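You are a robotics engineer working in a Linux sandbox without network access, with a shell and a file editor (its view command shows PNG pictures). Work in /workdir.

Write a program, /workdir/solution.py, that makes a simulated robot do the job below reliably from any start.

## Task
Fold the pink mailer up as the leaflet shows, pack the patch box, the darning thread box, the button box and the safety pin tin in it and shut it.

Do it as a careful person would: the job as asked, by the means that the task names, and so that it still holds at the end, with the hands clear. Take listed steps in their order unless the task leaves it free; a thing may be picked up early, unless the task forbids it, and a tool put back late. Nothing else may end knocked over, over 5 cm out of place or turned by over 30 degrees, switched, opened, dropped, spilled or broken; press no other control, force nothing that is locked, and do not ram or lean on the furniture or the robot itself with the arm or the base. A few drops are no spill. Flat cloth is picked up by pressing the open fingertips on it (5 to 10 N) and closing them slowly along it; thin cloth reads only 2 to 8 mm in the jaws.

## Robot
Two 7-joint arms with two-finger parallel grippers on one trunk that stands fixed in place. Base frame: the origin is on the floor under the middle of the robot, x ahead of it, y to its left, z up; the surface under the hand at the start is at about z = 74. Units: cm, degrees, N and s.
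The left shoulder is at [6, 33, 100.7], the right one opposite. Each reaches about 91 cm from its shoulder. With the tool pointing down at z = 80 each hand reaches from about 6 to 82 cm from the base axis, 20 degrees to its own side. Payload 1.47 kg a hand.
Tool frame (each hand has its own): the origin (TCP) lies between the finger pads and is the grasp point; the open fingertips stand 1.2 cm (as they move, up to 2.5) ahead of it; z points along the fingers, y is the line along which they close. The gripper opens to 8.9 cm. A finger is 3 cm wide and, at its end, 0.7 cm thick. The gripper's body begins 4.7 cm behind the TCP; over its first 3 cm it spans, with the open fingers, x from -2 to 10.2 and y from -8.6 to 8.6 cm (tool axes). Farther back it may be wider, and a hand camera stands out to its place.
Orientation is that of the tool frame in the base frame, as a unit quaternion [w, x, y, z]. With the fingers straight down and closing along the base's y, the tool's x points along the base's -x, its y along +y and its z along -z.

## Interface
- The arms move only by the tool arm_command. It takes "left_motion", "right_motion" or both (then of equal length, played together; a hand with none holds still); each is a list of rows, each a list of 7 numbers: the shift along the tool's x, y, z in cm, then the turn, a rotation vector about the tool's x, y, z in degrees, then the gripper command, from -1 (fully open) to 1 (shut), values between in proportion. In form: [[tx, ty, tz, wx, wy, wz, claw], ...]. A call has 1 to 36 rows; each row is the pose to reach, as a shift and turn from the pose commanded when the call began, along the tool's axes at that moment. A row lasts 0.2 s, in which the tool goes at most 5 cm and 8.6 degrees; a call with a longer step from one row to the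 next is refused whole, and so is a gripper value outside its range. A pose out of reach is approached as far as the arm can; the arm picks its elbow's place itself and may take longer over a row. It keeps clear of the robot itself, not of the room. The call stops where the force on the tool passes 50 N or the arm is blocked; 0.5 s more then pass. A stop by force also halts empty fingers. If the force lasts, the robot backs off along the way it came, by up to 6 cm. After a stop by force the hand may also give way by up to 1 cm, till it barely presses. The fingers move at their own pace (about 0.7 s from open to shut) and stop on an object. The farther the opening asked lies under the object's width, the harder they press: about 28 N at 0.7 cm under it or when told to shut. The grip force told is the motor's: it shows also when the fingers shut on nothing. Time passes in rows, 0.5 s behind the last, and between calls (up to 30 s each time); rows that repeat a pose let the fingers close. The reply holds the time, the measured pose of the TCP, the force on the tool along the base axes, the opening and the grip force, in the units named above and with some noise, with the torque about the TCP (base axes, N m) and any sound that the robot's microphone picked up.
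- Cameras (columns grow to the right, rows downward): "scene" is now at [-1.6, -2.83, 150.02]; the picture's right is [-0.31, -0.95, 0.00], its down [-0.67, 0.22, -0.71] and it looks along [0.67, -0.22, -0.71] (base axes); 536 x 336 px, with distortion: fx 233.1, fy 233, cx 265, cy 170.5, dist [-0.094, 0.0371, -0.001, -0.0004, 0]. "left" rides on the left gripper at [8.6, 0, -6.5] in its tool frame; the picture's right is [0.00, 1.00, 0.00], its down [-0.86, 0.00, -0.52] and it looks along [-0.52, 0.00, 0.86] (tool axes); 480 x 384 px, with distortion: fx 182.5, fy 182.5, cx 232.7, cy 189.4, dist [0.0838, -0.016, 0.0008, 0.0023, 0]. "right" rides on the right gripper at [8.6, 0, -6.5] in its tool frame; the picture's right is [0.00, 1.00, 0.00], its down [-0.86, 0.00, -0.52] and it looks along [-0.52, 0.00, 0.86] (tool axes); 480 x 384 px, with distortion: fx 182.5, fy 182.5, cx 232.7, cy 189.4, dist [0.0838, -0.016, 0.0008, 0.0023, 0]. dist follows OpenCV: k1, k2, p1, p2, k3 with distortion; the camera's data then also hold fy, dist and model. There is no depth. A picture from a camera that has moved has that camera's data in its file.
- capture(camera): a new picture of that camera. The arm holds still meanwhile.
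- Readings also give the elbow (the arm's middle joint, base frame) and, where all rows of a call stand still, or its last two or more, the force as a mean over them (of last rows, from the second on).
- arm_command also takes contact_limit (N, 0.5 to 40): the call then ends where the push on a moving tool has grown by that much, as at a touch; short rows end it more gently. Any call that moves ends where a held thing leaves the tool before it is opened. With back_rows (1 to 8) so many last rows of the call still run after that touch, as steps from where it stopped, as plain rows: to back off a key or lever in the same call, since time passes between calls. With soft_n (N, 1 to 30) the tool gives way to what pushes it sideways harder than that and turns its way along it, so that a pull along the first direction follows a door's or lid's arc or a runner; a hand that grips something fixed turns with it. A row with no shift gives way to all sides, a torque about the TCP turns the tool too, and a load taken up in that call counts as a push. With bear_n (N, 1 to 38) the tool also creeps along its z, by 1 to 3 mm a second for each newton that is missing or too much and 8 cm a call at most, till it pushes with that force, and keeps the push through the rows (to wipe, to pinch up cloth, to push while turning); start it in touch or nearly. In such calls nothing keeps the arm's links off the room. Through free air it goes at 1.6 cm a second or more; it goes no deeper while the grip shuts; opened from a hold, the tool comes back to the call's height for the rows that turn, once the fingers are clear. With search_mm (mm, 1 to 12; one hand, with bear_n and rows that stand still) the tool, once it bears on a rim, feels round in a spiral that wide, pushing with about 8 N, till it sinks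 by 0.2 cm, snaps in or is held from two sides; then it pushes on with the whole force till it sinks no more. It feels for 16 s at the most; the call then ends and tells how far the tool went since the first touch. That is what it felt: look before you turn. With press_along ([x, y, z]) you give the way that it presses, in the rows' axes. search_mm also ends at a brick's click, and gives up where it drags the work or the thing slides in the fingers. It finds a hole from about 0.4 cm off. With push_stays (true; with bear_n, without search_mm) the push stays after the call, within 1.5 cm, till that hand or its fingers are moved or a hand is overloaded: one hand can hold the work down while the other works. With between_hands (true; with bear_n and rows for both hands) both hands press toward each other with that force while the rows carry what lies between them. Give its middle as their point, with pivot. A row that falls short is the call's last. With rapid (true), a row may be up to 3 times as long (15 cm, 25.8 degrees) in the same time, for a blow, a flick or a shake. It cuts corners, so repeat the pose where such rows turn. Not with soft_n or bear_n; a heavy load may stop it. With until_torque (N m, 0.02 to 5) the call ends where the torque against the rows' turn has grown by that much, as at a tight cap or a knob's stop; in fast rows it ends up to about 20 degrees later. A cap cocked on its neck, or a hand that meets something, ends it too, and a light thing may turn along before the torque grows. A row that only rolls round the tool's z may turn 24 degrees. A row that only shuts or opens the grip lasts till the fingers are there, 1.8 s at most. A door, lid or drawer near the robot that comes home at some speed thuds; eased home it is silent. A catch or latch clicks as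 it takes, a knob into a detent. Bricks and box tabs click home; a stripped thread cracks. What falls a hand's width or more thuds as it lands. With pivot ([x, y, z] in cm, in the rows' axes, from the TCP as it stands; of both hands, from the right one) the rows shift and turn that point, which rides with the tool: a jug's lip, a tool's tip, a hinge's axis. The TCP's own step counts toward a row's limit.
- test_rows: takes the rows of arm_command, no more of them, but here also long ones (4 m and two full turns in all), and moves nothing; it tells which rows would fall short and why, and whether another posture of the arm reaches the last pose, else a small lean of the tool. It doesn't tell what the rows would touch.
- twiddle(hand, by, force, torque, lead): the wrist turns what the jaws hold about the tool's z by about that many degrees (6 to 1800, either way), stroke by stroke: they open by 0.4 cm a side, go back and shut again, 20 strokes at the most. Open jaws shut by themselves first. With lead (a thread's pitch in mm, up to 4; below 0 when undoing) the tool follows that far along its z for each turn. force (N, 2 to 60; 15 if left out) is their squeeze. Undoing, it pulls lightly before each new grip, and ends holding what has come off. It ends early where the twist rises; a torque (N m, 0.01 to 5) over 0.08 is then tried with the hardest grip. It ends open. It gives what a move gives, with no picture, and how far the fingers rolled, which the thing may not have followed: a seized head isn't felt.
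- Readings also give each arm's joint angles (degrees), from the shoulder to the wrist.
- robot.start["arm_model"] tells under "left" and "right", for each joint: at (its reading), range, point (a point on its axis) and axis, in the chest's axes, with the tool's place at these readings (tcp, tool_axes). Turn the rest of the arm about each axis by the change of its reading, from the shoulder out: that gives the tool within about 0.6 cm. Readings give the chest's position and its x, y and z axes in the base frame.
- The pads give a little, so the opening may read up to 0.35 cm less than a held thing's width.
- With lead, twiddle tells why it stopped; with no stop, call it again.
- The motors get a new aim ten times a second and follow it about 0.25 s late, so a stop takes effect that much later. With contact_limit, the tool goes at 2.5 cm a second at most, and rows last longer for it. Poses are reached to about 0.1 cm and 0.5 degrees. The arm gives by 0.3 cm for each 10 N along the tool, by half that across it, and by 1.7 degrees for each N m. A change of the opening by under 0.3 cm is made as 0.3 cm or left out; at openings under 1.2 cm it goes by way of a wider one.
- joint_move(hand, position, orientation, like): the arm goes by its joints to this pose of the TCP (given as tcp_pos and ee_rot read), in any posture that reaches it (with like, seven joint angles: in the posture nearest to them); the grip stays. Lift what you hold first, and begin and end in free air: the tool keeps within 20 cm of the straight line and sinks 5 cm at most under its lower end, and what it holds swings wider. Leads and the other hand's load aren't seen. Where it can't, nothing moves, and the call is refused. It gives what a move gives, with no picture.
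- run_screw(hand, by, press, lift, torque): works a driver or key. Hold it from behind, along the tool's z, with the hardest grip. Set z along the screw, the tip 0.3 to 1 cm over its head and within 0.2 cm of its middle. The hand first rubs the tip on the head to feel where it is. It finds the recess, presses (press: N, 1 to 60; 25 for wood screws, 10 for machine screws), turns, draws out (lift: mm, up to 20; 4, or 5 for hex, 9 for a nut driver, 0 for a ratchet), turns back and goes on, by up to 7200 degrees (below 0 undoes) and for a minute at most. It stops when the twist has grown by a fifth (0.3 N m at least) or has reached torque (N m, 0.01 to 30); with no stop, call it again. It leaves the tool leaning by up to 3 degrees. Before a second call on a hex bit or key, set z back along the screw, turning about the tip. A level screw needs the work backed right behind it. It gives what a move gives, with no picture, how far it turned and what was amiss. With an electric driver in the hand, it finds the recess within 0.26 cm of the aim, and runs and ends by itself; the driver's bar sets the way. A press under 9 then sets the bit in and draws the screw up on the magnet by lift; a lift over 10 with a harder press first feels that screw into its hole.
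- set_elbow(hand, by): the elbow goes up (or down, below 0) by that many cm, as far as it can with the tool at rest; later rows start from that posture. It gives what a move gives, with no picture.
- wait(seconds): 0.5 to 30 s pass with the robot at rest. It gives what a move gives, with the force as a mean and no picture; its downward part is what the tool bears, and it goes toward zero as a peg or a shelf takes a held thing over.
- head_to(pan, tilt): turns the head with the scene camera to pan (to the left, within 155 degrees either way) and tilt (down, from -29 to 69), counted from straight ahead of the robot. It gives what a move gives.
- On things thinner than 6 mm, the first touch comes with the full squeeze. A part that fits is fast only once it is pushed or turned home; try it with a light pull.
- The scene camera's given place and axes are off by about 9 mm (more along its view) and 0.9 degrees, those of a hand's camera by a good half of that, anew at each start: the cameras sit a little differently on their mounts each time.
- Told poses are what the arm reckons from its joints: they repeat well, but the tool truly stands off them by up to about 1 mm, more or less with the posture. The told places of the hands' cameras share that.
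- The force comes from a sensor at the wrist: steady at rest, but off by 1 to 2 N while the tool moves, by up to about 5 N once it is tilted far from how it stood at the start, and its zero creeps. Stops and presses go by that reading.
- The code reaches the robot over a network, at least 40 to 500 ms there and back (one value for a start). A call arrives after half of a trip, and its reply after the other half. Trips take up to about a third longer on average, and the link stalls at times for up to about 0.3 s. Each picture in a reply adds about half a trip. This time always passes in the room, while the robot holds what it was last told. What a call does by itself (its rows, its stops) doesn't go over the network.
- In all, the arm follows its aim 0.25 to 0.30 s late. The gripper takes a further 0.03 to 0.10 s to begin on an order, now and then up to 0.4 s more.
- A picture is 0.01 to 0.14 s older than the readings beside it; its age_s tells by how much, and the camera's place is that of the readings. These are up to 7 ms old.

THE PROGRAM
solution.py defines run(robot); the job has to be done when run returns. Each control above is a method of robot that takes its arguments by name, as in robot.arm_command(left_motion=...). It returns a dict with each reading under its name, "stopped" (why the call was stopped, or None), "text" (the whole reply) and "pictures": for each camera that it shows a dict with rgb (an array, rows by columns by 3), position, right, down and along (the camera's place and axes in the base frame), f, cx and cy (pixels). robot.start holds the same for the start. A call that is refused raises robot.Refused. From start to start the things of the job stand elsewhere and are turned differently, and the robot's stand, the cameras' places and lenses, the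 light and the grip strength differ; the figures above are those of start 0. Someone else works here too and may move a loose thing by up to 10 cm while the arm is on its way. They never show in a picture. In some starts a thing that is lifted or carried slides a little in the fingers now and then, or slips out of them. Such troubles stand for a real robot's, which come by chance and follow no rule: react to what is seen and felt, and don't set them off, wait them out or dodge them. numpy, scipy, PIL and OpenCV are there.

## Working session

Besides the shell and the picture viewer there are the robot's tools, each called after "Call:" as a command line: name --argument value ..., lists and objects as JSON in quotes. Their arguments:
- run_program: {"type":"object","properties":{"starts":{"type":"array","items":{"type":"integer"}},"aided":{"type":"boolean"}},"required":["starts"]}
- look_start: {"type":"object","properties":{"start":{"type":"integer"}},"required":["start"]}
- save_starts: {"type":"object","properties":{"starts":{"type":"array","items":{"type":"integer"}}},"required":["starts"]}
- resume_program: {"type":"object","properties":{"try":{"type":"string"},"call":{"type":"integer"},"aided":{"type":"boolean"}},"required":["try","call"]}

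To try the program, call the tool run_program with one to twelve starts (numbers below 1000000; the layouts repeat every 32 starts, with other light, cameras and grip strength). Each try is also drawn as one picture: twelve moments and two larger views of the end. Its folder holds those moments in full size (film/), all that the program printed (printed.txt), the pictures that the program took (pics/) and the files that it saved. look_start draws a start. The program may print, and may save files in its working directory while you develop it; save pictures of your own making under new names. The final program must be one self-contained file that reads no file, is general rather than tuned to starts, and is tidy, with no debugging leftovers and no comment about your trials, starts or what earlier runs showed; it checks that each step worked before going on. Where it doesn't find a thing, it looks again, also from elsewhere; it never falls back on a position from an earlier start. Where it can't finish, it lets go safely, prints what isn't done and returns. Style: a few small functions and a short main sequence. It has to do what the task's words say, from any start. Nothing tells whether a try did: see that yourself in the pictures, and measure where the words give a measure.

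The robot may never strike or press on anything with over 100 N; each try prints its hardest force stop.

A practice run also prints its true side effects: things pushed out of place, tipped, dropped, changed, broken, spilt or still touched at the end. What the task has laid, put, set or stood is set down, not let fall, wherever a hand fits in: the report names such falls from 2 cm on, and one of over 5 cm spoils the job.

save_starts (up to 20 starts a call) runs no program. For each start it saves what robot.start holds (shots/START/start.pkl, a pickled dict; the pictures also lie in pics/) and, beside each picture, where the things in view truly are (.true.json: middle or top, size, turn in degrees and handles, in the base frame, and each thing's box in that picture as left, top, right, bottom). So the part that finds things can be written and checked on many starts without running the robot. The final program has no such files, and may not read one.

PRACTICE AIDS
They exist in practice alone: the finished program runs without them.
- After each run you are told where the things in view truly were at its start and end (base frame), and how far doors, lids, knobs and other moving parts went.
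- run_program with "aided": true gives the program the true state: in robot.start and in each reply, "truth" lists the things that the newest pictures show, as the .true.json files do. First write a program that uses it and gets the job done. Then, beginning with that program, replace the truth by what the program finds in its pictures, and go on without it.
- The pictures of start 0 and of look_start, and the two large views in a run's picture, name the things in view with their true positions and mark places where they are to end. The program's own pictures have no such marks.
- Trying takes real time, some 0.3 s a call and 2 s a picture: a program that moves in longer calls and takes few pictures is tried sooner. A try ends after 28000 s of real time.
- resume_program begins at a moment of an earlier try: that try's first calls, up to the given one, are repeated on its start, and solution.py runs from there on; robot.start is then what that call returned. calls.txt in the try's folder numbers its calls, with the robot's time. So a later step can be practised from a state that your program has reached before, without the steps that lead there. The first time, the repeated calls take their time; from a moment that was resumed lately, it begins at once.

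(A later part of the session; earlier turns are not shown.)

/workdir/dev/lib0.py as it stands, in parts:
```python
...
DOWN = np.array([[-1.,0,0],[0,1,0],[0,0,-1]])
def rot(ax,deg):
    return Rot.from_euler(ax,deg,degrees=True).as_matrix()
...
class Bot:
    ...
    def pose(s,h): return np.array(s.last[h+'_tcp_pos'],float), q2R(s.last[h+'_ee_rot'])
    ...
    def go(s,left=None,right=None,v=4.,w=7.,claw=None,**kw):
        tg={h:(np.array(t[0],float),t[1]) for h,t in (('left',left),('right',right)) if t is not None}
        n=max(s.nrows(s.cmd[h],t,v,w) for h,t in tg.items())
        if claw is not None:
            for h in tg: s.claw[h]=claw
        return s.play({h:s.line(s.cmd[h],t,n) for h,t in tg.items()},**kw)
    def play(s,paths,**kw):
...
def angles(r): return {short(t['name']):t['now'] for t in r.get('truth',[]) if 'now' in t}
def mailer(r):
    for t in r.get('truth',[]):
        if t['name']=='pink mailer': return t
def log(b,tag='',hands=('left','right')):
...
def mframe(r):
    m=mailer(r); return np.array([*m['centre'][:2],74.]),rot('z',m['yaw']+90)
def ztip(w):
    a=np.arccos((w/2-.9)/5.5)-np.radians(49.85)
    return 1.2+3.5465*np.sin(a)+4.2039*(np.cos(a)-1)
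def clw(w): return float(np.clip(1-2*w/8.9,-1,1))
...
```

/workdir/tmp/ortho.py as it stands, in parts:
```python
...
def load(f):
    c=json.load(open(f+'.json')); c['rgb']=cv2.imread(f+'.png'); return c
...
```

Call:
run_program --starts '[31]' --aided true

```text
start 31: the program ran to its end; ended at 163 s after 96 calls; force stops 1, the hardest at 50 N; side effects: kit mailer left side is still touched; picture: runs/027_start31/film.png
truly, at the start (base frame, cm): pink mailer middle [41.8, -5.0, 74.1], turned -90.0 degrees; patch box middle [51.7, 33.8, 74.8], turned 12.0 degrees; pink mailer inside top [42.2, -5.0, 74.3], turned -90.0 degrees; darning thread box middle [36.4, -39.7, 74.8], turned -40.0 degrees; button box middle [39.1, 30.8, 74.8], turned 74.0 degrees; safety pin tin middle [51.3, -40.8, 74.8], turned -148.0 degrees; pink mailer left inner wall middle [41.8, 16.5, 74.1], turned to 0.0 degrees (shut 90.0, open 0.0); pink mailer right inner wall middle [41.8, -26.5, 74.1], turned to 0.0 degrees (shut 90.0, open 0.0); pink mailer left wall top middle [41.8, 12.4, 74.1], turned to 0.0 degrees (shut 90.0, open 0.0); pink mailer right wall top middle [41.8, -22.4, 74.1], turned to 0.0 degrees (shut 90.0, open 0.0); pink mailer left back ear middle [50.6, 6.3, 74.1], turned to 0.0 degrees (shut 90.0, open 0.0); pink mailer right outer wall middle [41.8, -18.2, 74.1], turned to -0.0 degrees (shut 90.0, open 0.0); pink mailer left outer wall middle [41.8, 8.2, 74.1], turned to -0.0 degrees (shut 90.0, open 0.0); pink mailer right back ear middle [50.7, -16.3, 74.1], turned to 0.0 degrees (shut 90.0, open 0.0); pink mailer left lid wing middle [59.5, 6.1, 74.1], turned to 0.0 degrees (shut 90.0, open 0.0); pink mailer right lid wing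 middle [59.5, -16.0, 74.1], turned to 0.0 degrees (shut 90.0, open 0.0)
truly, at the end (base frame, cm): pink mailer middle [42.5, -18.6, 74.1], turned -90.0 degrees; patch box middle [51.7, 33.8, 74.8], turned 12.0 degrees; pink mailer inside top [42.9, -18.6, 74.3], turned -90.0 degrees; darning thread box middle [33.9, -43.3, 74.8], turned -48.0 degrees; button box middle [39.1, 30.8, 74.8], turned 74.0 degrees; safety pin tin middle [51.3, -40.8, 74.8], turned -148.0 degrees; pink mailer left outer wall middle [42.4, -5.4, 74.1], turned to -0.0 degrees (shut 90.0, open 0.0); pink mailer left inner wall middle [42.3, 2.9, 74.2], turned to -0.1 degrees (shut 90.0, open 0.0); pink mailer left wall top middle [42.4, -1.2, 74.1], turned to 0.1 degrees (shut 90.0, open 0.0); pink mailer left back ear middle [51.3, -7.2, 74.2], turned to 0.1 degrees (shut 90.0, open 0.0); pink mailer left front ear middle [33.6, -7.3, 74.2], turned to 0.0 degrees (shut 90.0, open 0.0); pink mailer back wall middle [51.5, -18.5, 74.1], turned to 0.0 degrees (shut 90.0, open 0.0); pink mailer left lid wing middle [60.1, -7.4, 74.2], turned to 0.0 degrees (shut 90.0, open 0.0); pink mailer front wall middle [33.5, -18.6, 74.2], turned to 0.1 degrees (shut 90.0, open 0.0); pink mailer lid middle [60.3, -18.4, 74.2], turned to 0.0 degrees (shut 90.0, open 0.0); pink mailer right back ear middle [51.4, -29.8, 74.2], turned to 0.0 degrees (shut 90.0, open 0.0)
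truly, parts that move: pink mailer left inner wall turns from 90 (shut) to 0 (open) degrees: 0 at the start, -0.1 to 5.3 on the way, -0.1 at the end; pink mailer right inner wall turns from 90 (shut) to 0 (open) degrees: 0 at the start, 0 to 0 on the way, 0 at the end; pink mailer left wall top turns from 90 (shut) to 0 (open) degrees: 0 at the start, 0 to 5.5 on the way, 0.1 at the end; pink mailer right wall top turns from 90 (shut) to 0 (open) degrees: 0 at the start, 0 to 0 on the way, 0 at the end; pink mailer left back ear turns from 90 (shut) to 0 (open) degrees: 0 at the start, 0 to 0.1 on the way, 0.1 at the end; pink mailer right outer wall turns from 90 (shut) to 0 (open) degrees: -0 at the start, -0 to -0 on the way, 0 at the end; pink mailer left outer wall turns from 90 (shut) to 0 (open) degrees: -0 at the start, -0 to 4.7 on the way, -0 at the end; pink mailer right back ear turns from 90 (shut) to 0 (open) degrees: 0 at the start, 0 to 0.1 on the way, 0 at the end
TEXT stopped in row 2 (right hand): the force on the tool passed its limit at 50 N (the readings are from after the stop); the commanded pose is now the measured one
dict_values([3, 0, 0.4, 1.3, 15, 0, 2, 2]) h0.0 F-0.1,0.5 | h-0.1 F5.5,1.4 | h1.1 F5.5,0.4 | h0.4 F6.9,0.6 | h0.4 F12.4,1.2 | h0.2 F1.3,-0.5 [42.1, -5.3]
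dict_values([3, 0, 0.8, 1.3, 15, 0, 2, 2]) h0.2 F0.0,1.1 | h0.2 F5.4,1.3 | h1.4 F3.3,0.2 | h1.4 F4.2,0.6 | h1.6 F0.4,-0.3 | h2.3 F2.3,-0.1 [42.2, -6.2]
dict_values([3, 3, 0.4, 1.3, 15, 0, 2, 2]) h0.3 F0.2,0.6 | h0.3 F5.0,0.6 | h1.4 F3.5,0.1 | h0.8 F4.4,-0.1 | h0.9 F3.3,0.1 | h1.1 F5.6,0.7 [42.2, -7.6]
dict_values([3, 3, 0.8, 1.3, 15, 0, 2, 2]) h0.3 F0.2,0.1 | h0.3 F5.5,0.6 | h1.5 F4.8,0.5 | h0.8 F4.8,0.6 | h0.9 F4.8,0.6 | h1.9 F1.9,0.2 [42.2, -9.1]
dict_values([3, 10, 0.4, 1.3, 15, 0, 2, 2]) h0.3 F-0.1,0.9 | h0.3 F4.7,0.0 | h1.4 F4.6,0.3 | h0.8 F4.6,0.3 | h0.9 F2.2,0.2 | h1.0 F6.2,0.7 [42.2, -10.5]
dict_values([3, 10, 0.8, 1.3, 15, 0, 2, 2]) h0.3 F-0.1,-0.1 | h0.3 F6.5,2.8 | h1.5 F4.8,0.0 | h0.8 F4.3,0.5 | h0.9 F2.9,0.2 | h1.5 F2.0,0.4 [42.2, -12.3]
dict_values([3, 0, 0.4, 1.3, 15, 0, 2, 2]) h0.3 F0.2,0.4 | h0.3 F5.9,1.3 | h2.4 F2.2,0.2 [42.2, -12.6]
dict_values([3, 0, 0.8, 1.3, 15, 0, 2, 2]) h0.3 F-0.3,1.3 | h0.2 F7.1,2.7 | h2.5 F2.3,0.2 [42.2, -13.4]
dict_values([3, 3, 0.4, 1.3, 15, 0, 2, 2]) h0.3 F0.3,2.1 | h0.3 F6.0,1.4 | h1.0 F11.9,1.6 [42.2, -14.4]
dict_values([3, 3, 0.8, 1.3, 15, 0, 2, 2]) h0.3 F0.0,1.1 | h0.2 F9.5,2.8 | h1.3 F2.7,0.2 [42.2, -15.6]
dict_values([3, 10, 0.4, 1.3, 15, 0, 2, 2]) h0.2 F-0.3,0.3 | h0.1 F6.5,2.2 | h0.6 F5.9,0.8 [42.1, -17.3]
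dict_values([3, 10, 0.8, 1.3, 15, 0, 2, 2]) h0.2 F-0.3,0.3 | h0.1 F14.6,5.7 | h0.0 F-0.1,0.0 [42.5, -18.6]
end      L[44.77  5.85 76.97] F[ 0.1  0.2 -0.2] R[44.98 -6.08 76.66] F[ 0.7 -0.7  3.6]  M[42.5, -18.6, 74.1] -90.0 0
```

```bash
cd /workdir; cat >> dev/lib0.py <<'EOF'
def tool(tx,ty,spin):
    """wrist leans tx, ty degrees toward +X, +Y; camera at azimuth spin"""
    return Rot.from_rotvec([-ty,tx,0],degrees=True).as_matrix()@rot('z',spin-180)@DOWN
def hold(b,h,pt,R,w=5,N=25):
    c=np.array([0,0,ztip(w)]); low=max(R[2]@-np.array([x,y,0]) for x in (-1.5,1.5) for y in (-w/2-.4,w/2+.4))
    at=lambda z:(pt+[0,0,z+low]-R@c,R)
    b.go(**{h:at(6)},claw=clw(w)); b.go(**{h:at(.6)},v=2)
    b.play({h:[at(.6)]*4},bear_n=N,push_stays=True,press_along=list(map(float,-R[2])))
    b.cmd[h]=b.pose(h)
EOF
cat > dev/e11.py <<'EOF'
def run(robot):
    b=Bot(robot); M,Q=mframe(b.last)
    def at(x,z,lean=2.6,yaw=0,roll=0,w=8.9):
        R=Q@rot('y',-lean)@rot('z',yaw)@rot('z',90)@DOWN@rot('y',roll)
        return (M+Q@[-12.8+x,3,z]-R@[1.5,w/2,ztip(w)],R,clw(w))
    def st():
        A=angles(b.last); F=Q.T@b.last['left_contact_force']; p,R=b.pose('left'); tip=p+R@[1.5,b.last['left_width']/2,ztip(b.last['left_width'])]
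        f,k=np.radians([A['fW'],A.get('bW',0)])
        h=10.3*np.sin(k)+7.67*np.sin(k+f)
        return 'z%.2f o%.2f f%.1f b%.1f F%.1f,%.1f'%(tip[2]-74,h-tip[2]+74,A['fW'],A.get('bW',0),F[0],F[2])
    b.go(left=at(-2,10),claw=-1)
    hold(b,'right',M+Q@[9.3,0,.3],Q@tool(0,-35,90),w=4.5); log(b,'hold')
    def trial(lean=2.6,yaw=0,pre=.7,H=(.5,1,2,2,2),dz=0):
        nonlocal M,Q
        M,Q=mframe(b.last); out=[]
        b.go(left=at(-1.2,1,lean,yaw)); b.go(left=at(-1.2,dz,lean,yaw),v=.4); out.append(st())
        b.go(left=at(pre,dz,lean,yaw),v=.4); out.append(st()); z0=0
        for z in H:
            n=int(max(1,np.ceil((z-z0)/1.0)))
            b.play({'left':[at(pre+(16.5-np.sqrt(16.5**2-q*q))*.85,q,lean,yaw) for q in np.linspace(z0,z,n+1)[1:]]}); out.append(st()); z0=z
        b.go(left=at(-2,z0,lean,yaw)); b.go(left=at(-2,1.5,lean,yaw)); out.append(st())
        print((lean,yaw,pre,dz),'\n  '+' | '.join(out),mailer(b.last)['centre'][:2],b.last['right_contact_force'],flush=True)
    trial(); trial(); trial(yaw=4); trial(dz=-.4); trial(H=(6,)); trial(H=(11,));trial(H=(11,))
EOF
cat dev/lib0.py dev/e11.py > solution.py
```

```text
(no output)
```

Call:
run_program --starts '[19]' --aided true

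```text
start 19: the program ran to its end; ended at 84 s after 62 calls; force stops 0; side effects: kit mailer back is still touched; picture: runs/028_start19/film.png
truly, at the start (base frame, cm): pink mailer middle [46.8, 5.0, 74.1], turned -90.0 degrees; patch box middle [56.3, 35.4, 74.8], turned 68.0 degrees; pink mailer inside top [47.2, 5.0, 74.3], turned -90.0 degrees; darning thread box middle [42.7, -28.8, 74.8], turned -16.0 degrees; button box middle [43.5, 37.6, 74.8], turned 9.0 degrees; safety pin tin middle [53.8, -26.7, 74.8], turned 160.0 degrees; pink mailer right wall top middle [46.8, -12.4, 74.1], turned to 0.0 degrees (shut 90.0, open 0.0); pink mailer right outer wall middle [46.8, -8.2, 74.1], turned to -0.0 degrees (shut 90.0, open 0.0); pink mailer right inner wall middle [46.8, -16.5, 74.1], turned to 0.0 degrees (shut 90.0, open 0.0); pink mailer right front ear middle [37.9, -6.3, 74.1], turned to -0.0 degrees (shut 90.0, open 0.0); pink mailer right back ear middle [55.7, -6.3, 74.1], turned to 0.0 degrees (shut 90.0, open 0.0); pink mailer front wall middle [37.8, 5.0, 74.1], turned to -0.0 degrees (shut 90.0, open 0.0); pink mailer left inner wall middle [46.8, 26.5, 74.1], turned to 0.0 degrees (shut 90.0, open 0.0); pink mailer left wall top middle [46.8, 22.4, 74.1], turned to 0.0 degrees (shut 90.0, open 0.0); pink mailer left front ear middle [37.9, 16.3, 74.1], turned to -0.0 degrees (shut 90.0, open 0.0); pink mailer back wall middle [55.8, 5.0, 74.1], turned to -0.0 degrees (shut 90.0, open 0.0)
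truly, at the end (base frame, cm): pink mailer middle [48.0, 5.5, 74.8], turned -93.0 degrees; patch box middle [56.3, 35.4, 74.8], turned 68.0 degrees; pink mailer inside top [48.4, 5.5, 74.9], turned -93.0 degrees; darning thread box middle [42.7, -28.8, 74.8], turned -16.0 degrees; button box middle [43.5, 37.6, 74.8], turned 9.0 degrees; safety pin tin middle [53.8, -26.7, 74.8], turned 160.0 degrees; pink mailer back wall middle [57.0, 5.1, 74.1], turned to 6.8 degrees (shut 90.0, open 0.0); pink mailer front wall middle [39.1, 5.9, 75.8], turned to 0.2 degrees (shut 90.0, open 0.0); pink mailer left front ear middle [39.7, 17.2, 75.8], turned to -0.1 degrees (shut 90.0, open 0.0); pink mailer lid middle [65.8, 4.7, 74.2], turned to 0.2 degrees (shut 90.0, open 0.0); pink mailer right back ear middle [56.3, -6.1, 74.2], turned to 0.4 degrees (shut 90.0, open 0.0); pink mailer left back ear middle [57.3, 16.4, 74.2], turned to 0.2 degrees (shut 90.0, open 0.0); pink mailer right lid wing middle [65.1, -6.3, 74.2], turned to 0.2 degrees (shut 90.0, open 0.0); pink mailer left outer wall middle [48.6, 18.7, 74.8], turned to 1.0 degrees (shut 90.0, open 0.0); pink mailer right outer wall middle [47.4, -7.7, 74.8], turned to 1.1 degrees (shut 90.0, open 0.0); pink mailer left lid wing middle [66.1, 15.8, 74.2], turned to 0.1 degrees (shut 90.0, open 0.0)
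truly, parts that move: pink mailer right wall top turns from 90 (shut) to 0 (open) degrees: 0 at the start, 0 to 0 on the way, 0 at the end; pink mailer right outer wall turns from 90 (shut) to 0 (open) degrees: -0 at the start, -0 to 3.2 on the way, 1.1 at the end; pink mailer right inner wall turns from 90 (shut) to 0 (open) degrees: 0 at the start, 0 to 0 on the way, 0 at the end; pink mailer right front ear turns from 90 (shut) to 0 (open) degrees: -0 at the start, -0 to -0 on the way, -0 at the end; pink mailer right back ear turns from 90 (shut) to 0 (open) degrees: 0 at the start, 0 to 0.4 on the way, 0.4 at the end; pink mailer front wall turns from 90 (shut) to 0 (open) degrees: -0 at the start, -0.1 to 10 on the way, 0.2 at the end; pink mailer left inner wall turns from 90 (shut) to 0 (open) degrees: 0 at the start, 0 to 0 on the way, 0 at the end; pink mailer left wall top turns from 90 (shut) to 0 (open) degrees: 0 at the start, 0 to 0 on the way, 0 at the end
hold     L[36.35  9.5  85.42] F[-0.1  0.   0.1] R[56.33  3.74 76.97] F[-5.9 -4.1 22. ]  M[46.9, 5.0, 74.2] -90.0 0
(2.6, 0, 0.7, 0) 
  z0.08 o-0.08 f-0.0 b0.0 F0.2,2.0 | z0.07 o-0.07 f-0.0 b-0.0 F-8.4,4.9 | z0.34 o-0.06 f0.2 b0.8 F-5.3,0.2 | z0.82 o-0.07 f0.9 b2.0 F-5.7,0.1 | z1.82 o-0.06 f2.4 b4.6 F-4.6,-0.4 | z1.87 o-0.08 f2.4 b4.7 F-4.1,-0.5 | z1.87 o-0.08 f2.4 b4.7 F-4.1,-0.6 | z1.46 o-1.33 f0.8 b0.1 F-0.1,0.3 [47.2, 5.1] [-3.7, -3.7, 24.6]
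(2.6, 0, 0.7, 0) 
  z0.10 o0.04 f0.8 b0.1 F-0.5,1.2 | z0.07 o0.03 f0.8 b0.0 F-9.7,6.6 | z0.36 o0.03 f0.8 b0.9 F-6.8,0.1 | z0.85 o0.02 f0.9 b2.4 F-6.7,-0.1 | z1.84 o0.03 f2.5 b4.9 F-5.8,-0.1 | z1.84 o0.03 f2.5 b4.9 F-5.8,0.0 | z1.84 o0.03 f2.5 b4.9 F-5.8,0.1 | z1.51 o-1.42 f0.7 b0.0 F-0.1,0.3 [47.4, 5.2] [-2.7, -3.0, 24.3]
(2.6, 4, 0.7, 0) 
  z0.08 o0.01 f0.7 b0.0 F-0.2,2.1 | z0.09 o-0.01 f0.6 b-0.0 F-11.7,7.5 | z0.33 o0.03 f0.6 b0.9 F-6.4,-0.4 | z0.83 o0.01 f0.9 b2.3 F-6.9,-0.1 | z1.82 o-0.01 f2.5 b4.7 F-6.2,0.0 | z1.83 o-0.03 f2.5 b4.7 F-6.4,0.1 | z1.83 o-0.03 f2.5 b4.7 F-6.3,0.2 | z1.50 o-1.41 f0.7 b0.0 F-0.0,0.2 [47.6, 5.3] [-1.6, -2.1, 24.7]
(2.6, 0, 0.7, -0.4) 
  z0.07 o0.02 f0.7 b0.0 F-3.8,11.0 | z0.08 o-0.00 f0.6 b-0.0 F-14.3,15.6 | z0.32 o0.00 f0.8 b0.7 F-8.1,0.4 | z0.81 o0.00 f0.9 b2.2 F-7.5,-0.2 | z1.86 o-0.00 f2.7 b4.8 F-7.0,0.3 | z1.86 o-0.00 f2.7 b4.8 F-7.1,0.3 | z1.86 o-0.00 f2.7 b4.8 F-7.2,0.3 | z1.51 o-1.42 f0.7 b0.0 F0.0,0.2 [47.7, 5.4] [-0.6, -2.0, 25.2]
(2.6, 0, 0.7, 0) 
  z0.10 o-0.01 f0.7 b0.0 F0.2,0.9 | z0.08 o0.01 f0.7 b-0.0 F-11.0,5.9 | z5.86 o0.01 f9.7 b15.0 F-7.2,0.8 | z1.53 o-1.39 f0.1 b0.4 F-0.2,0.5 [47.8, 5.4] [1.0, -1.0, 24.6]
(2.6, 0, 0.7, 0) 
  z0.08 o0.06 f0.1 b0.4 F-0.1,2.0 | z0.07 o0.05 f0.9 b-0.0 F-11.6,5.9 | z10.99 o-0.03 f10.0 b33.5 F-6.4,2.5 | z1.53 o0.21 f-0.1 b5.6 F0.4,0.1 [47.9, 5.5] [1.8, -0.7, 24.4]
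(2.6, 0, 0.7, 0) 
  z0.06 o0.24 f-0.1 b1.0 F0.2,1.4 | z0.08 o0.12 f1.0 b0.2 F-11.5,6.7 | z11.05 o0.04 f8.5 b34.6 F-6.5,3.2 | z1.48 o0.67 f0.2 b6.8 F0.1,0.3 [48.0, 5.5] [2.2, -1.1, 25.1]
```

```bash
cd /workdir; python3 tmp/ortho.py; python3 -c "
import cv2
o=cv2.imread('tmp/o.png'); print(o.shape); cv2.imwrite('tmp/m.png',cv2.resize(o,None,fx=.7,fy=.7,interpolation=cv2.INTER_AREA))"; python3 - <<'EOF'
import json
for t in json.load(open('/workdir/shots/0/pics/000_scene.true.json'))['things']: print(t)
EOF
```

```text
(1410, 1680, 3)
{'name': 'pink mailer', 'centre': [56.8, -5.0, 74.1], 'size': [18.6, 10.3, 0.3], 'yaw': -90.0, 'tilt': 0, 'foot_top_z': [74.0, 74.3], 'box': [194, 190, 246, 223]}
{'name': 'patch box', 'centre': [69.4, 27.9, 74.8], 'size': [9.0, 5.2, 1.6], 'yaw': 165.0, 'tilt': 0, 'foot_top_z': [74.0, 75.6], 'box': [124, 190, 143, 210]}
{'name': 'pink mailer inside', 'top': [57.2, -5.0, 74.3], 'size': [14.2, 7.6], 'yaw': -90.0}
{'name': 'darning thread box', 'centre': [56.3, -39.1, 74.8], 'size': [8.5, 5.0, 1.7], 'yaw': -70.0, 'tilt': 0, 'foot_top_z': [74.0, 75.7], 'box': [288, 177, 310, 195]}
{'name': 'button box', 'centre': [52.5, 28.9, 74.8], 'size': [7.0, 4.4, 1.6], 'yaw': -16.0, 'tilt': 0, 'foot_top_z': [74.0, 75.6], 'box': [118, 226, 139, 246]}
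{'name': 'safety pin tin', 'centre': [67.7, -34.7, 74.8], 'size': [4.8, 4.8, 1.6], 'yaw': -20.0, 'tilt': 0, 'foot_top_z': [74.0, 75.6], 'box': [275, 165, 285, 175]}
{'name': 'pink mailer right inner wall', 'centre': [56.8, -26.5, 74.1], 'handles': [[56.8, -29.5, 74.1]], 'moves': 'turns', 'axis': [-1.0, 0.0, 0.0], 'pivot': [56.8, -22.7, 74.1], 'now': 0.0, 'shut_open': [90.0, 0.0], 'box': [259, 183, 283, 204]}
{'name': 'pink mailer right wall top', 'centre': [56.8, -22.4, 74.1], 'moves': 'turns', 'axis': [-1.0, 0.0, 0.0], 'pivot': [56.8, -22.0, 74.1], 'now': 0.0, 'shut_open': [90.0, 0.0], 'box': [257, 186, 266, 204]}
{'name': 'pink mailer right front ear', 'centre': [48.0, -16.3, 74.1], 'handles': [[48.3, -17.9, 74.1]], 'moves': 'turns', 'axis': [-1.0, 0.0, 0.0], 'pivot': [47.7, -14.0, 74.1], 'now': -0.0, 'shut_open': [90.0, 0.0], 'box': [245, 208, 262, 226]}
{'name': 'pink mailer right outer wall', 'centre': [56.8, -18.2, 74.1], 'moves': 'turns', 'axis': [-1.0, 0.0, 0.0], 'pivot': [56.8, -14.3, 74.1], 'now': -0.0, 'shut_open': [90.0, 0.0], 'box': [240, 186, 265, 211]}
{'name': 'pink mailer left front ear', 'centre': [47.9, 6.3, 74.1], 'handles': [[48.3, 8.0, 74.1]], 'moves': 'turns', 'axis': [1.0, 0.0, 0.0], 'pivot': [47.7, 4.0, 74.1], 'now': -0.0, 'shut_open': [90.0, 0.0], 'box': [186, 223, 201, 241]}
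{'name': 'pink mailer right back ear', 'centre': [65.7, -16.3, 74.1], 'handles': [[65.3, -17.9, 74.1]], 'moves': 'turns', 'axis': [-1.0, 0.0, 0.0], 'pivot': [65.9, -14.0, 74.1], 'now': 0.0, 'shut_open': [90.0, 0.0], 'box': [234, 177, 249, 191]}
{'name': 'pink mailer left inner wall', 'centre': [56.8, 16.5, 74.1], 'handles': [[56.8, 19.5, 74.1]], 'moves': 'turns', 'axis': [1.0, 0.0, 0.0], 'pivot': [56.8, 12.7, 74.1], 'now': 0.0, 'shut_open': [90.0, 0.0], 'box': [153, 206, 175, 232]}
{'name': 'pink mailer left wall top', 'centre': [56.8, 12.4, 74.1], 'moves': 'turns', 'axis': [1.0, 0.0, 0.0], 'pivot': [56.8, 12.1, 74.1], 'now': 0.0, 'shut_open': [90.0, 0.0], 'box': [173, 207, 177, 227]}
{'name': 'pink mailer front wall', 'centre': [47.8, -5.0, 74.1], 'moves': 'turns', 'axis': [0.0, 1.0, 0.0], 'pivot': [51.7, -5.0, 74.1], 'now': -0.0, 'shut_open': [90.0, 0.0], 'box': [198, 210, 251, 241]}
{'name': 'pink mailer left outer wall', 'centre': [56.8, 8.2, 74.1], 'moves': 'turns', 'axis': [1.0, 0.0, 0.0], 'pivot': [56.8, 4.4, 74.1], 'now': -0.0, 'shut_open': [90.0, 0.0], 'box': [175, 201, 198, 228]}
```

View /workdir/tmp/m.png

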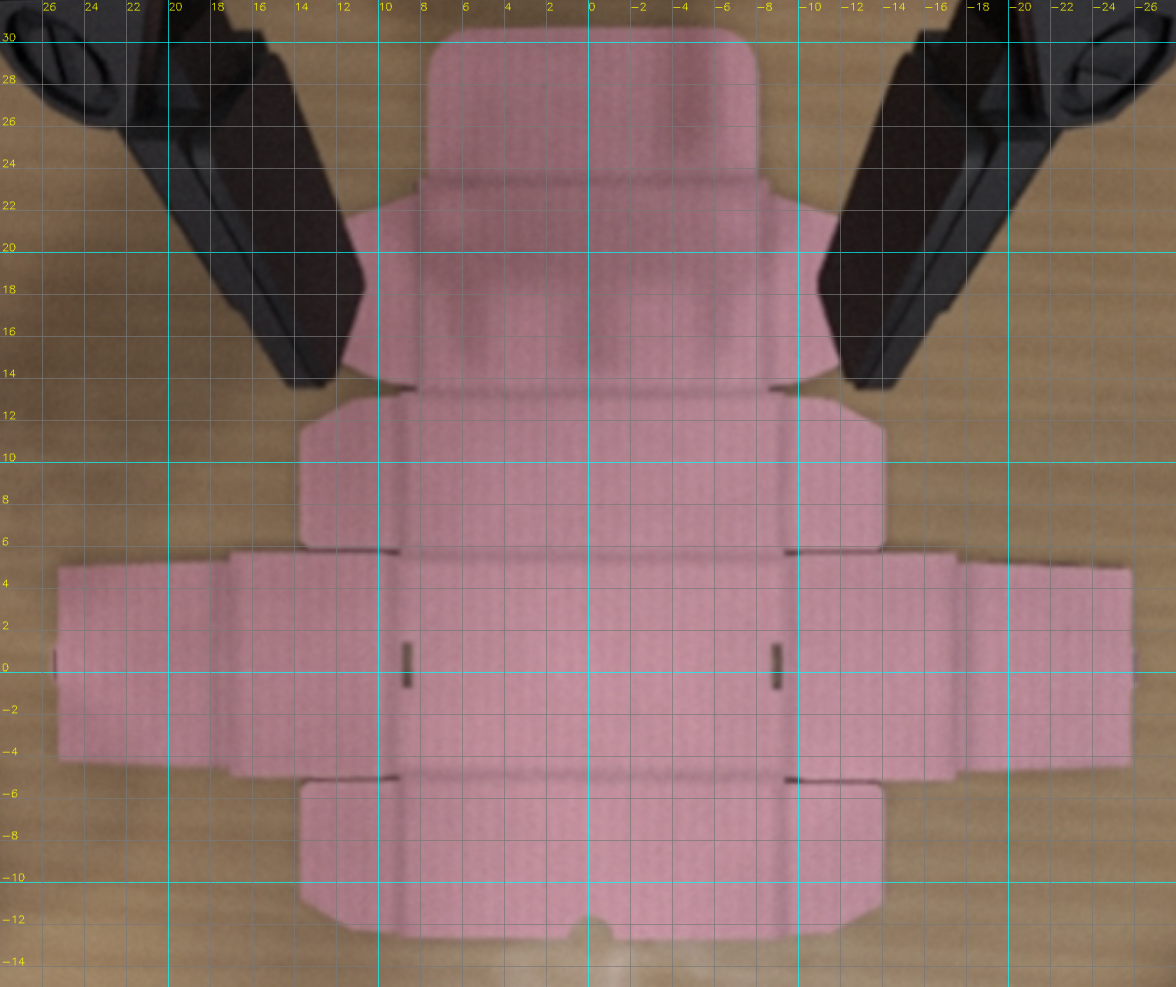

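```bash
cd /workdir; ls; ls dev tmp runs; cat dev/lib0.py
```

```text
dev
pics
runs
shots
solution.py
start0
tmp
dev:
e1.py
e10.py
e11.py
e2.py
e3.py
e4.py
e5.py
e6.py
e7.py
e8.py
e9.py
lib0.py
mont.py

runs:
002_start1
004_start31
005_start31
006_start31
007_start31
008_start31
009_start31
010_start31
011_start31
012_start31
013_start31
014_start31
015_start26
016_start26
017_start26
018_start26
019_start26
020_start26
021_start26
022_start0
023_start0
024_start0
025_start0
026_start0
027_start31
028_start19

tmp:
a.png
b.png
e3b.py
geo.py
k.py
m.png
o.png
ortho.py
s0.png
top.py
top0.png
top1.png
import numpy as np, cv2, pickle
from scipy.spatial.transform import Rotation as Rot
np.set_printoptions(precision=2, suppress=True, linewidth=200)
DOWN = np.array([[-1.,0,0],[0,1,0],[0,0,-1]])
def rot(ax,deg):
    return Rot.from_euler(ax,deg,degrees=True).as_matrix()
def q2R(q): return Rot.from_quat([q[1],q[2],q[3],q[0]]).as_matrix()
def R2q(R):
    q=Rot.from_matrix(R).as_quat(); return [q[3],q[0],q[1],q[2]]
class Bot:
    def __init__(s,robot):
        s.r=robot; s.last=robot.start; s.cmd={}; s.claw={}
        for h in ('left','right'):
            s.cmd[h]=s.pose(h); s.claw[h]=float(np.clip(1-2*s.last[h+'_width']/8.9,-1,1))
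    def pose(s,h): return np.array(s.last[h+'_tcp_pos'],float), q2R(s.last[h+'_ee_rot'])
    def line(s,a,b,n):
        rv=Rot.from_matrix(a[1].T@b[1]).as_rotvec()
        return [(a[0]+(b[0]-a[0])*t, a[1]@Rot.from_rotvec(rv*t).as_matrix()) for t in np.arange(1,n+1)/n]
    def nrows(s,a,b,v,w):
        return int(max(1,np.ceil(max(np.linalg.norm(a[0]-b[0])/v, np.degrees(Rot.from_matrix(a[1].T@b[1]).magnitude())/w))))
    def go(s,left=None,right=None,v=4.,w=7.,claw=None,**kw):
        tg={h:(np.array(t[0],float),t[1]) for h,t in (('left',left),('right',right)) if t is not None}
        n=max(s.nrows(s.cmd[h],t,v,w) for h,t in tg.items())
        if claw is not None:
            for h in tg: s.claw[h]=claw
        return s.play({h:s.line(s.cmd[h],t,n) for h,t in tg.items()},**kw)
    def play(s,paths,**kw):
        n=len(next(iter(paths.values())))
        for i in range(0,n,36):
            a={}
            for h,P in paths.items():
                p0,R0=s.cmd[h]
                a[h+'_motion']=[[*map(float,R0.T@(q[0]-p0)),*map(float,Rot.from_matrix(R0.T@q[1]).as_rotvec(degrees=True)),float(q[2] if len(q)>2 else s.claw[h])] for q in P[i:i+36]]
            s.last=s.r.arm_command(**a,**kw)
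            for h,P in paths.items():
                q=P[i:i+36][-1]
                s.cmd[h]=s.pose(h) if s.last['stopped'] else (q[0],q[1])
                if len(q)>2: s.claw[h]=q[2]
            extra=s.last['text'].split('head pan, tilt')[-1].split('\n')[1:]
            extra=[x for x in extra if not x.startswith('stops so far')]
            if extra: print('TEXT',' | '.join(extra)[:400])
            for h in paths:
                e=np.linalg.norm(s.pose(h)[0]-s.cmd[h][0])
                if e>2.5: print('SHORT',h,round(e,1),s.last[h+'_joint angles'],[l for l in s.last['text'].split('\n') if 'reach' in l]); s.cmd[h]=s.pose(h)
            if s.last['stopped']:
                break
        return s.last
    def cap(s,c):
        r=s.r.capture(camera=c); return r['pictures'][c]
SH={'left':'L','right':'R','front':'f','back':'b','ear':'E','wall':'W','inner':'i','outer':'o','top':'t','lid':'l','wing':'G','tuck':'T','flap':''}
def short(n): return ''.join(SH[w] for w in n.split()[2:])
def angles(r): return {short(t['name']):t['now'] for t in r.get('truth',[]) if 'now' in t}
def mailer(r):
    for t in r.get('truth',[]):
        if t['name']=='pink mailer': return t
def log(b,tag='',hands=('left','right')):
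    r=b.last; m=mailer(r)
    s=f"{tag:8s}"
    for h in hands: s+=f" {h[0].upper()}{np.array(r[h+'_tcp_pos'])} F{np.array(r[h+'_contact_force'])}"
    s+=' '+' '.join(f'{k}={v:.0f}' for k,v in sorted(angles(r).items()) if abs(v)>.5)
    if m: s+=f" M{m['centre']} {m['yaw']} {m['tilt']}"
    for l in r['text'].split('\n'):
        if 'sound' in l or 'hear' in l: s+=' '+l
    print(s)
def tipR(tip,R,d=2.45): return (np.array(tip,float)-R[:,2]*d,R)
class Arm:
    def __init__(s,m,chest=(0,0,100.7)):
        s.q0=np.array(m['at']); s.lim=np.array(m['range']); s.P=np.array(m['point'])+chest; s.A=np.array(m['axis']); s.A/=np.linalg.norm(s.A,axis=1)[:,None]
        s.tcp=np.array(m['tcp'])+chest; s.R=Rot.from_matrix(np.array(m['tool_axes']).T).as_matrix()
    def fk(s,q):
        Rs=Rot.from_rotvec(s.A*np.radians(np.asarray(q)-s.q0)[:,None]).as_matrix()
        R=np.eye(3); t=np.zeros(3); P=[];A=[]
        for i in range(7):
            P.append(R@s.P[i]+t); A.append(R@s.A[i])
            t=t+R@(s.P[i]-Rs[i]@s.P[i]); R=R@Rs[i]
        return R@s.tcp+t,R@s.R,np.array(P),np.array(A)
    def ik(s,pose,q,pref=None,it=80):
        q=np.array(q,float)
        for i in range(it):
            p,R,P,A=s.fk(q)
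            e=np.r_[(pose[0]-p)/30,Rot.from_matrix(pose[1]@R.T).as_rotvec()]
            J=np.vstack([np.cross(A,p-P).T/30,A.T]); Ji=J.T@np.linalg.inv(J@J.T+1e-4*np.eye(6))
            d=Ji@e
            if pref is not None and i<it-10: d+=(np.eye(7)-Ji@J)@np.radians(pref-q)*.3
            d*=min(1,.4/max(abs(d).max(),1e-9)); q=np.clip(q+np.degrees(d),s.lim[:,0]+2,s.lim[:,1]-2)
            if abs(d).max()<1e-4: break
        return q,np.linalg.norm(e)*30
def jmove(b,h,pose,like=None):
    kw={} if like is None else {'like':[float(x) for x in like]}
    b.last=b.r.joint_move(hand=h,position=[float(x) for x in pose[0]],orientation=[float(x) for x in R2q(pose[1])],**kw)
    b.cmd[h]=(np.array(pose[0],float),pose[1]); print('jm',h,b.last[h+'_joint angles'],b.last['stopped'] or '',np.linalg.norm(b.pose(h)[0]-pose[0]).round(2))
def mframe(r):
    m=mailer(r); return np.array([*m['centre'][:2],74.]),rot('z',m['yaw']+90)
def ztip(w):
    a=np.arccos((w/2-.9)/5.5)-np.radians(49.85)
    return 1.2+3.5465*np.sin(a)+4.2039*(np.cos(a)-1)
def clw(w): return float(np.clip(1-2*w/8.9,-1,1))
def press(b,h,N,**kw):
    """lasting vertical push"""
    for i in range(6):
        F=b.last[h+'_contact_force'][2]
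        if F>N-3: break
        p,R=b.cmd[h]; b.play({h:[(p+[0,0,-min(.6,(N-F)/30)],R)]*3})
def tool(tx,ty,spin):
    """wrist leans tx, ty degrees toward +X, +Y; camera at azimuth spin"""
    return Rot.from_rotvec([-ty,tx,0],degrees=True).as_matrix()@rot('z',spin-180)@DOWN
def hold(b,h,pt,R,w=5,N=25):
    c=np.array([0,0,ztip(w)]); low=max(R[2]@-np.array([x,y,0]) for x in (-1.5,1.5) for y in (-w/2-.4,w/2+.4))
    at=lambda z:(pt+[0,0,z+low]-R@c,R)
    b.go(**{h:at(6)},claw=clw(w)); b.go(**{h:at(.6)},v=2)
    b.play({h:[at(.6)]*4},bear_n=N,push_stays=True,press_along=list(map(float,-R[2])))
    b.cmd[h]=b.pose(h)
```

```bash
cd /workdir; cat dev/e11.py; cat tmp/ortho.py; cat dev/mont.py; ls start0 start0/pics; cat start0/pics/000_scene.json
```

```text
def run(robot):
    b=Bot(robot); M,Q=mframe(b.last)
    def at(x,z,lean=2.6,yaw=0,roll=0,w=8.9):
        R=Q@rot('y',-lean)@rot('z',yaw)@rot('z',90)@DOWN@rot('y',roll)
        return (M+Q@[-12.8+x,3,z]-R@[1.5,w/2,ztip(w)],R,clw(w))
    def st():
        A=angles(b.last); F=Q.T@b.last['left_contact_force']; p,R=b.pose('left'); tip=p+R@[1.5,b.last['left_width']/2,ztip(b.last['left_width'])]
        f,k=np.radians([A['fW'],A.get('bW',0)])
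        h=10.3*np.sin(k)+7.67*np.sin(k+f)
        return 'z%.2f o%.2f f%.1f b%.1f F%.1f,%.1f'%(tip[2]-74,h-tip[2]+74,A['fW'],A.get('bW',0),F[0],F[2])
    b.go(left=at(-2,10),claw=-1)
    hold(b,'right',M+Q@[9.3,0,.3],Q@tool(0,-35,90),w=4.5); log(b,'hold')
    def trial(lean=2.6,yaw=0,pre=.7,H=(.5,1,2,2,2),dz=0):
        nonlocal M,Q
        M,Q=mframe(b.last); out=[]
        b.go(left=at(-1.2,1,lean,yaw)); b.go(left=at(-1.2,dz,lean,yaw),v=.4); out.append(st())
        b.go(left=at(pre,dz,lean,yaw),v=.4); out.append(st()); z0=0
        for z in H:
            n=int(max(1,np.ceil((z-z0)/1.0)))
            b.play({'left':[at(pre+(16.5-np.sqrt(16.5**2-q*q))*.85,q,lean,yaw) for q in np.linspace(z0,z,n+1)[1:]]}); out.append(st()); z0=z
        b.go(left=at(-2,z0,lean,yaw)); b.go(left=at(-2,1.5,lean,yaw)); out.append(st())
        print((lean,yaw,pre,dz),'\n  '+' | '.join(out),mailer(b.last)['centre'][:2],b.last['right_contact_force'],flush=True)
    trial(); trial(); trial(yaw=4); trial(dz=-.4); trial(H=(6,)); trial(H=(11,));trial(H=(11,))
import json,numpy as np,cv2
def load(f):
    c=json.load(open(f+'.json')); c['rgb']=cv2.imread(f+'.png'); return c
def proj(c,P):
    d=P-np.array(c['position']); z=d@np.array(c['along']); x=d@np.array(c['right'])/z; y=d@np.array(c['down'])/z
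    k1,k2,p1,p2,k3=c['dist']; r=x*x+y*y; g=1+k1*r+k2*r*r+k3*r**3
    return np.stack([c['f']*(x*g+2*p1*x*y+p2*(r+2*x*x))+c['cx'], c['fy']*(y*g+p1*(r+2*y*y)+2*p2*x*y)+c['cy']],-1)
S=30
X,Y=np.meshgrid(np.arange(32,-15,-1/S),np.arange(28,-28,-1/S),indexing='ij')
P=np.stack([X+41.8,Y-5,X*0+74.28],-1)
out=[]
for n in ['011','014']:
    c=load(f'runs/004_start31/pics/{n}_left'); uv=proj(c,P).astype('f4')
    o=cv2.remap(c['rgb'],uv[...,0],uv[...,1],cv2.INTER_CUBIC); out.append(o)
g=[o.max(-1)>90 for o in out]
o=np.where((g[1]&(X>5))[...,None]|~g[0][...,None],out[1],out[0]); o=out[1].copy()
for x in range(-14,32,2):
    r=int((32-x)*S); cv2.line(o,(0,r),(o.shape[1],r),(255,255,0) if x%10==0 else (120,120,120),1); cv2.putText(o,str(x),(2,r-2),0,.5,(0,255,255))
for y in range(-26,28,2):
    r=int((28-y)*S); cv2.line(o,(r,0),(r,o.shape[0]),(255,255,0) if y%10==0 else (120,120,120),1); cv2.putText(o,str(y),(r,14),0,.5,(0,255,255))
cv2.imwrite('tmp/o.png',o)
import sys,numpy as np
from PIL import Image, ImageDraw
# usage: mont.py out cols scale files...
out,cols,sc=sys.argv[1],int(sys.argv[2]),float(sys.argv[3]); fs=sys.argv[4:]
ims=[]
for f in fs:
    im=Image.open(f).convert('RGB')
    if 'left' in f.split('/')[-1] or 'right' in f.split('/')[-1]: im=im.rotate(180)
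    im=im.resize((int(im.width*sc),int(im.height*sc)),Image.LANCZOS); ImageDraw.Draw(im).text((3,3),f.split('/')[-1][:-4],fill=(255,255,0)); ims.append(im)
w=max(i.width for i in ims); h=max(i.height for i in ims); rows=(len(ims)+cols-1)//cols
M=Image.new('RGB',(w*cols,h*rows))
for k,i in enumerate(ims): M.paste(i,(k%cols*w,k//cols*h))
M.save(out)
start0:
pics

start0/pics:
000_left.json
000_left.png
000_right.json
000_right.png
000_scene.json
000_scene.png
{"position": [-1.6, -2.83, 150.02], "right": [-0.312, -0.9501, 0.0], "down": [-0.6703, 0.2202, -0.7086], "along": [0.6733, -0.2211, -0.7056], "f": 233.1, "cx": 265.0, "cy": 170.5, "fy": 233.0, "dist": [-0.094, 0.0371, -0.001, -0.0004, 0], "model": "radial", "age_s": 0.027}
```

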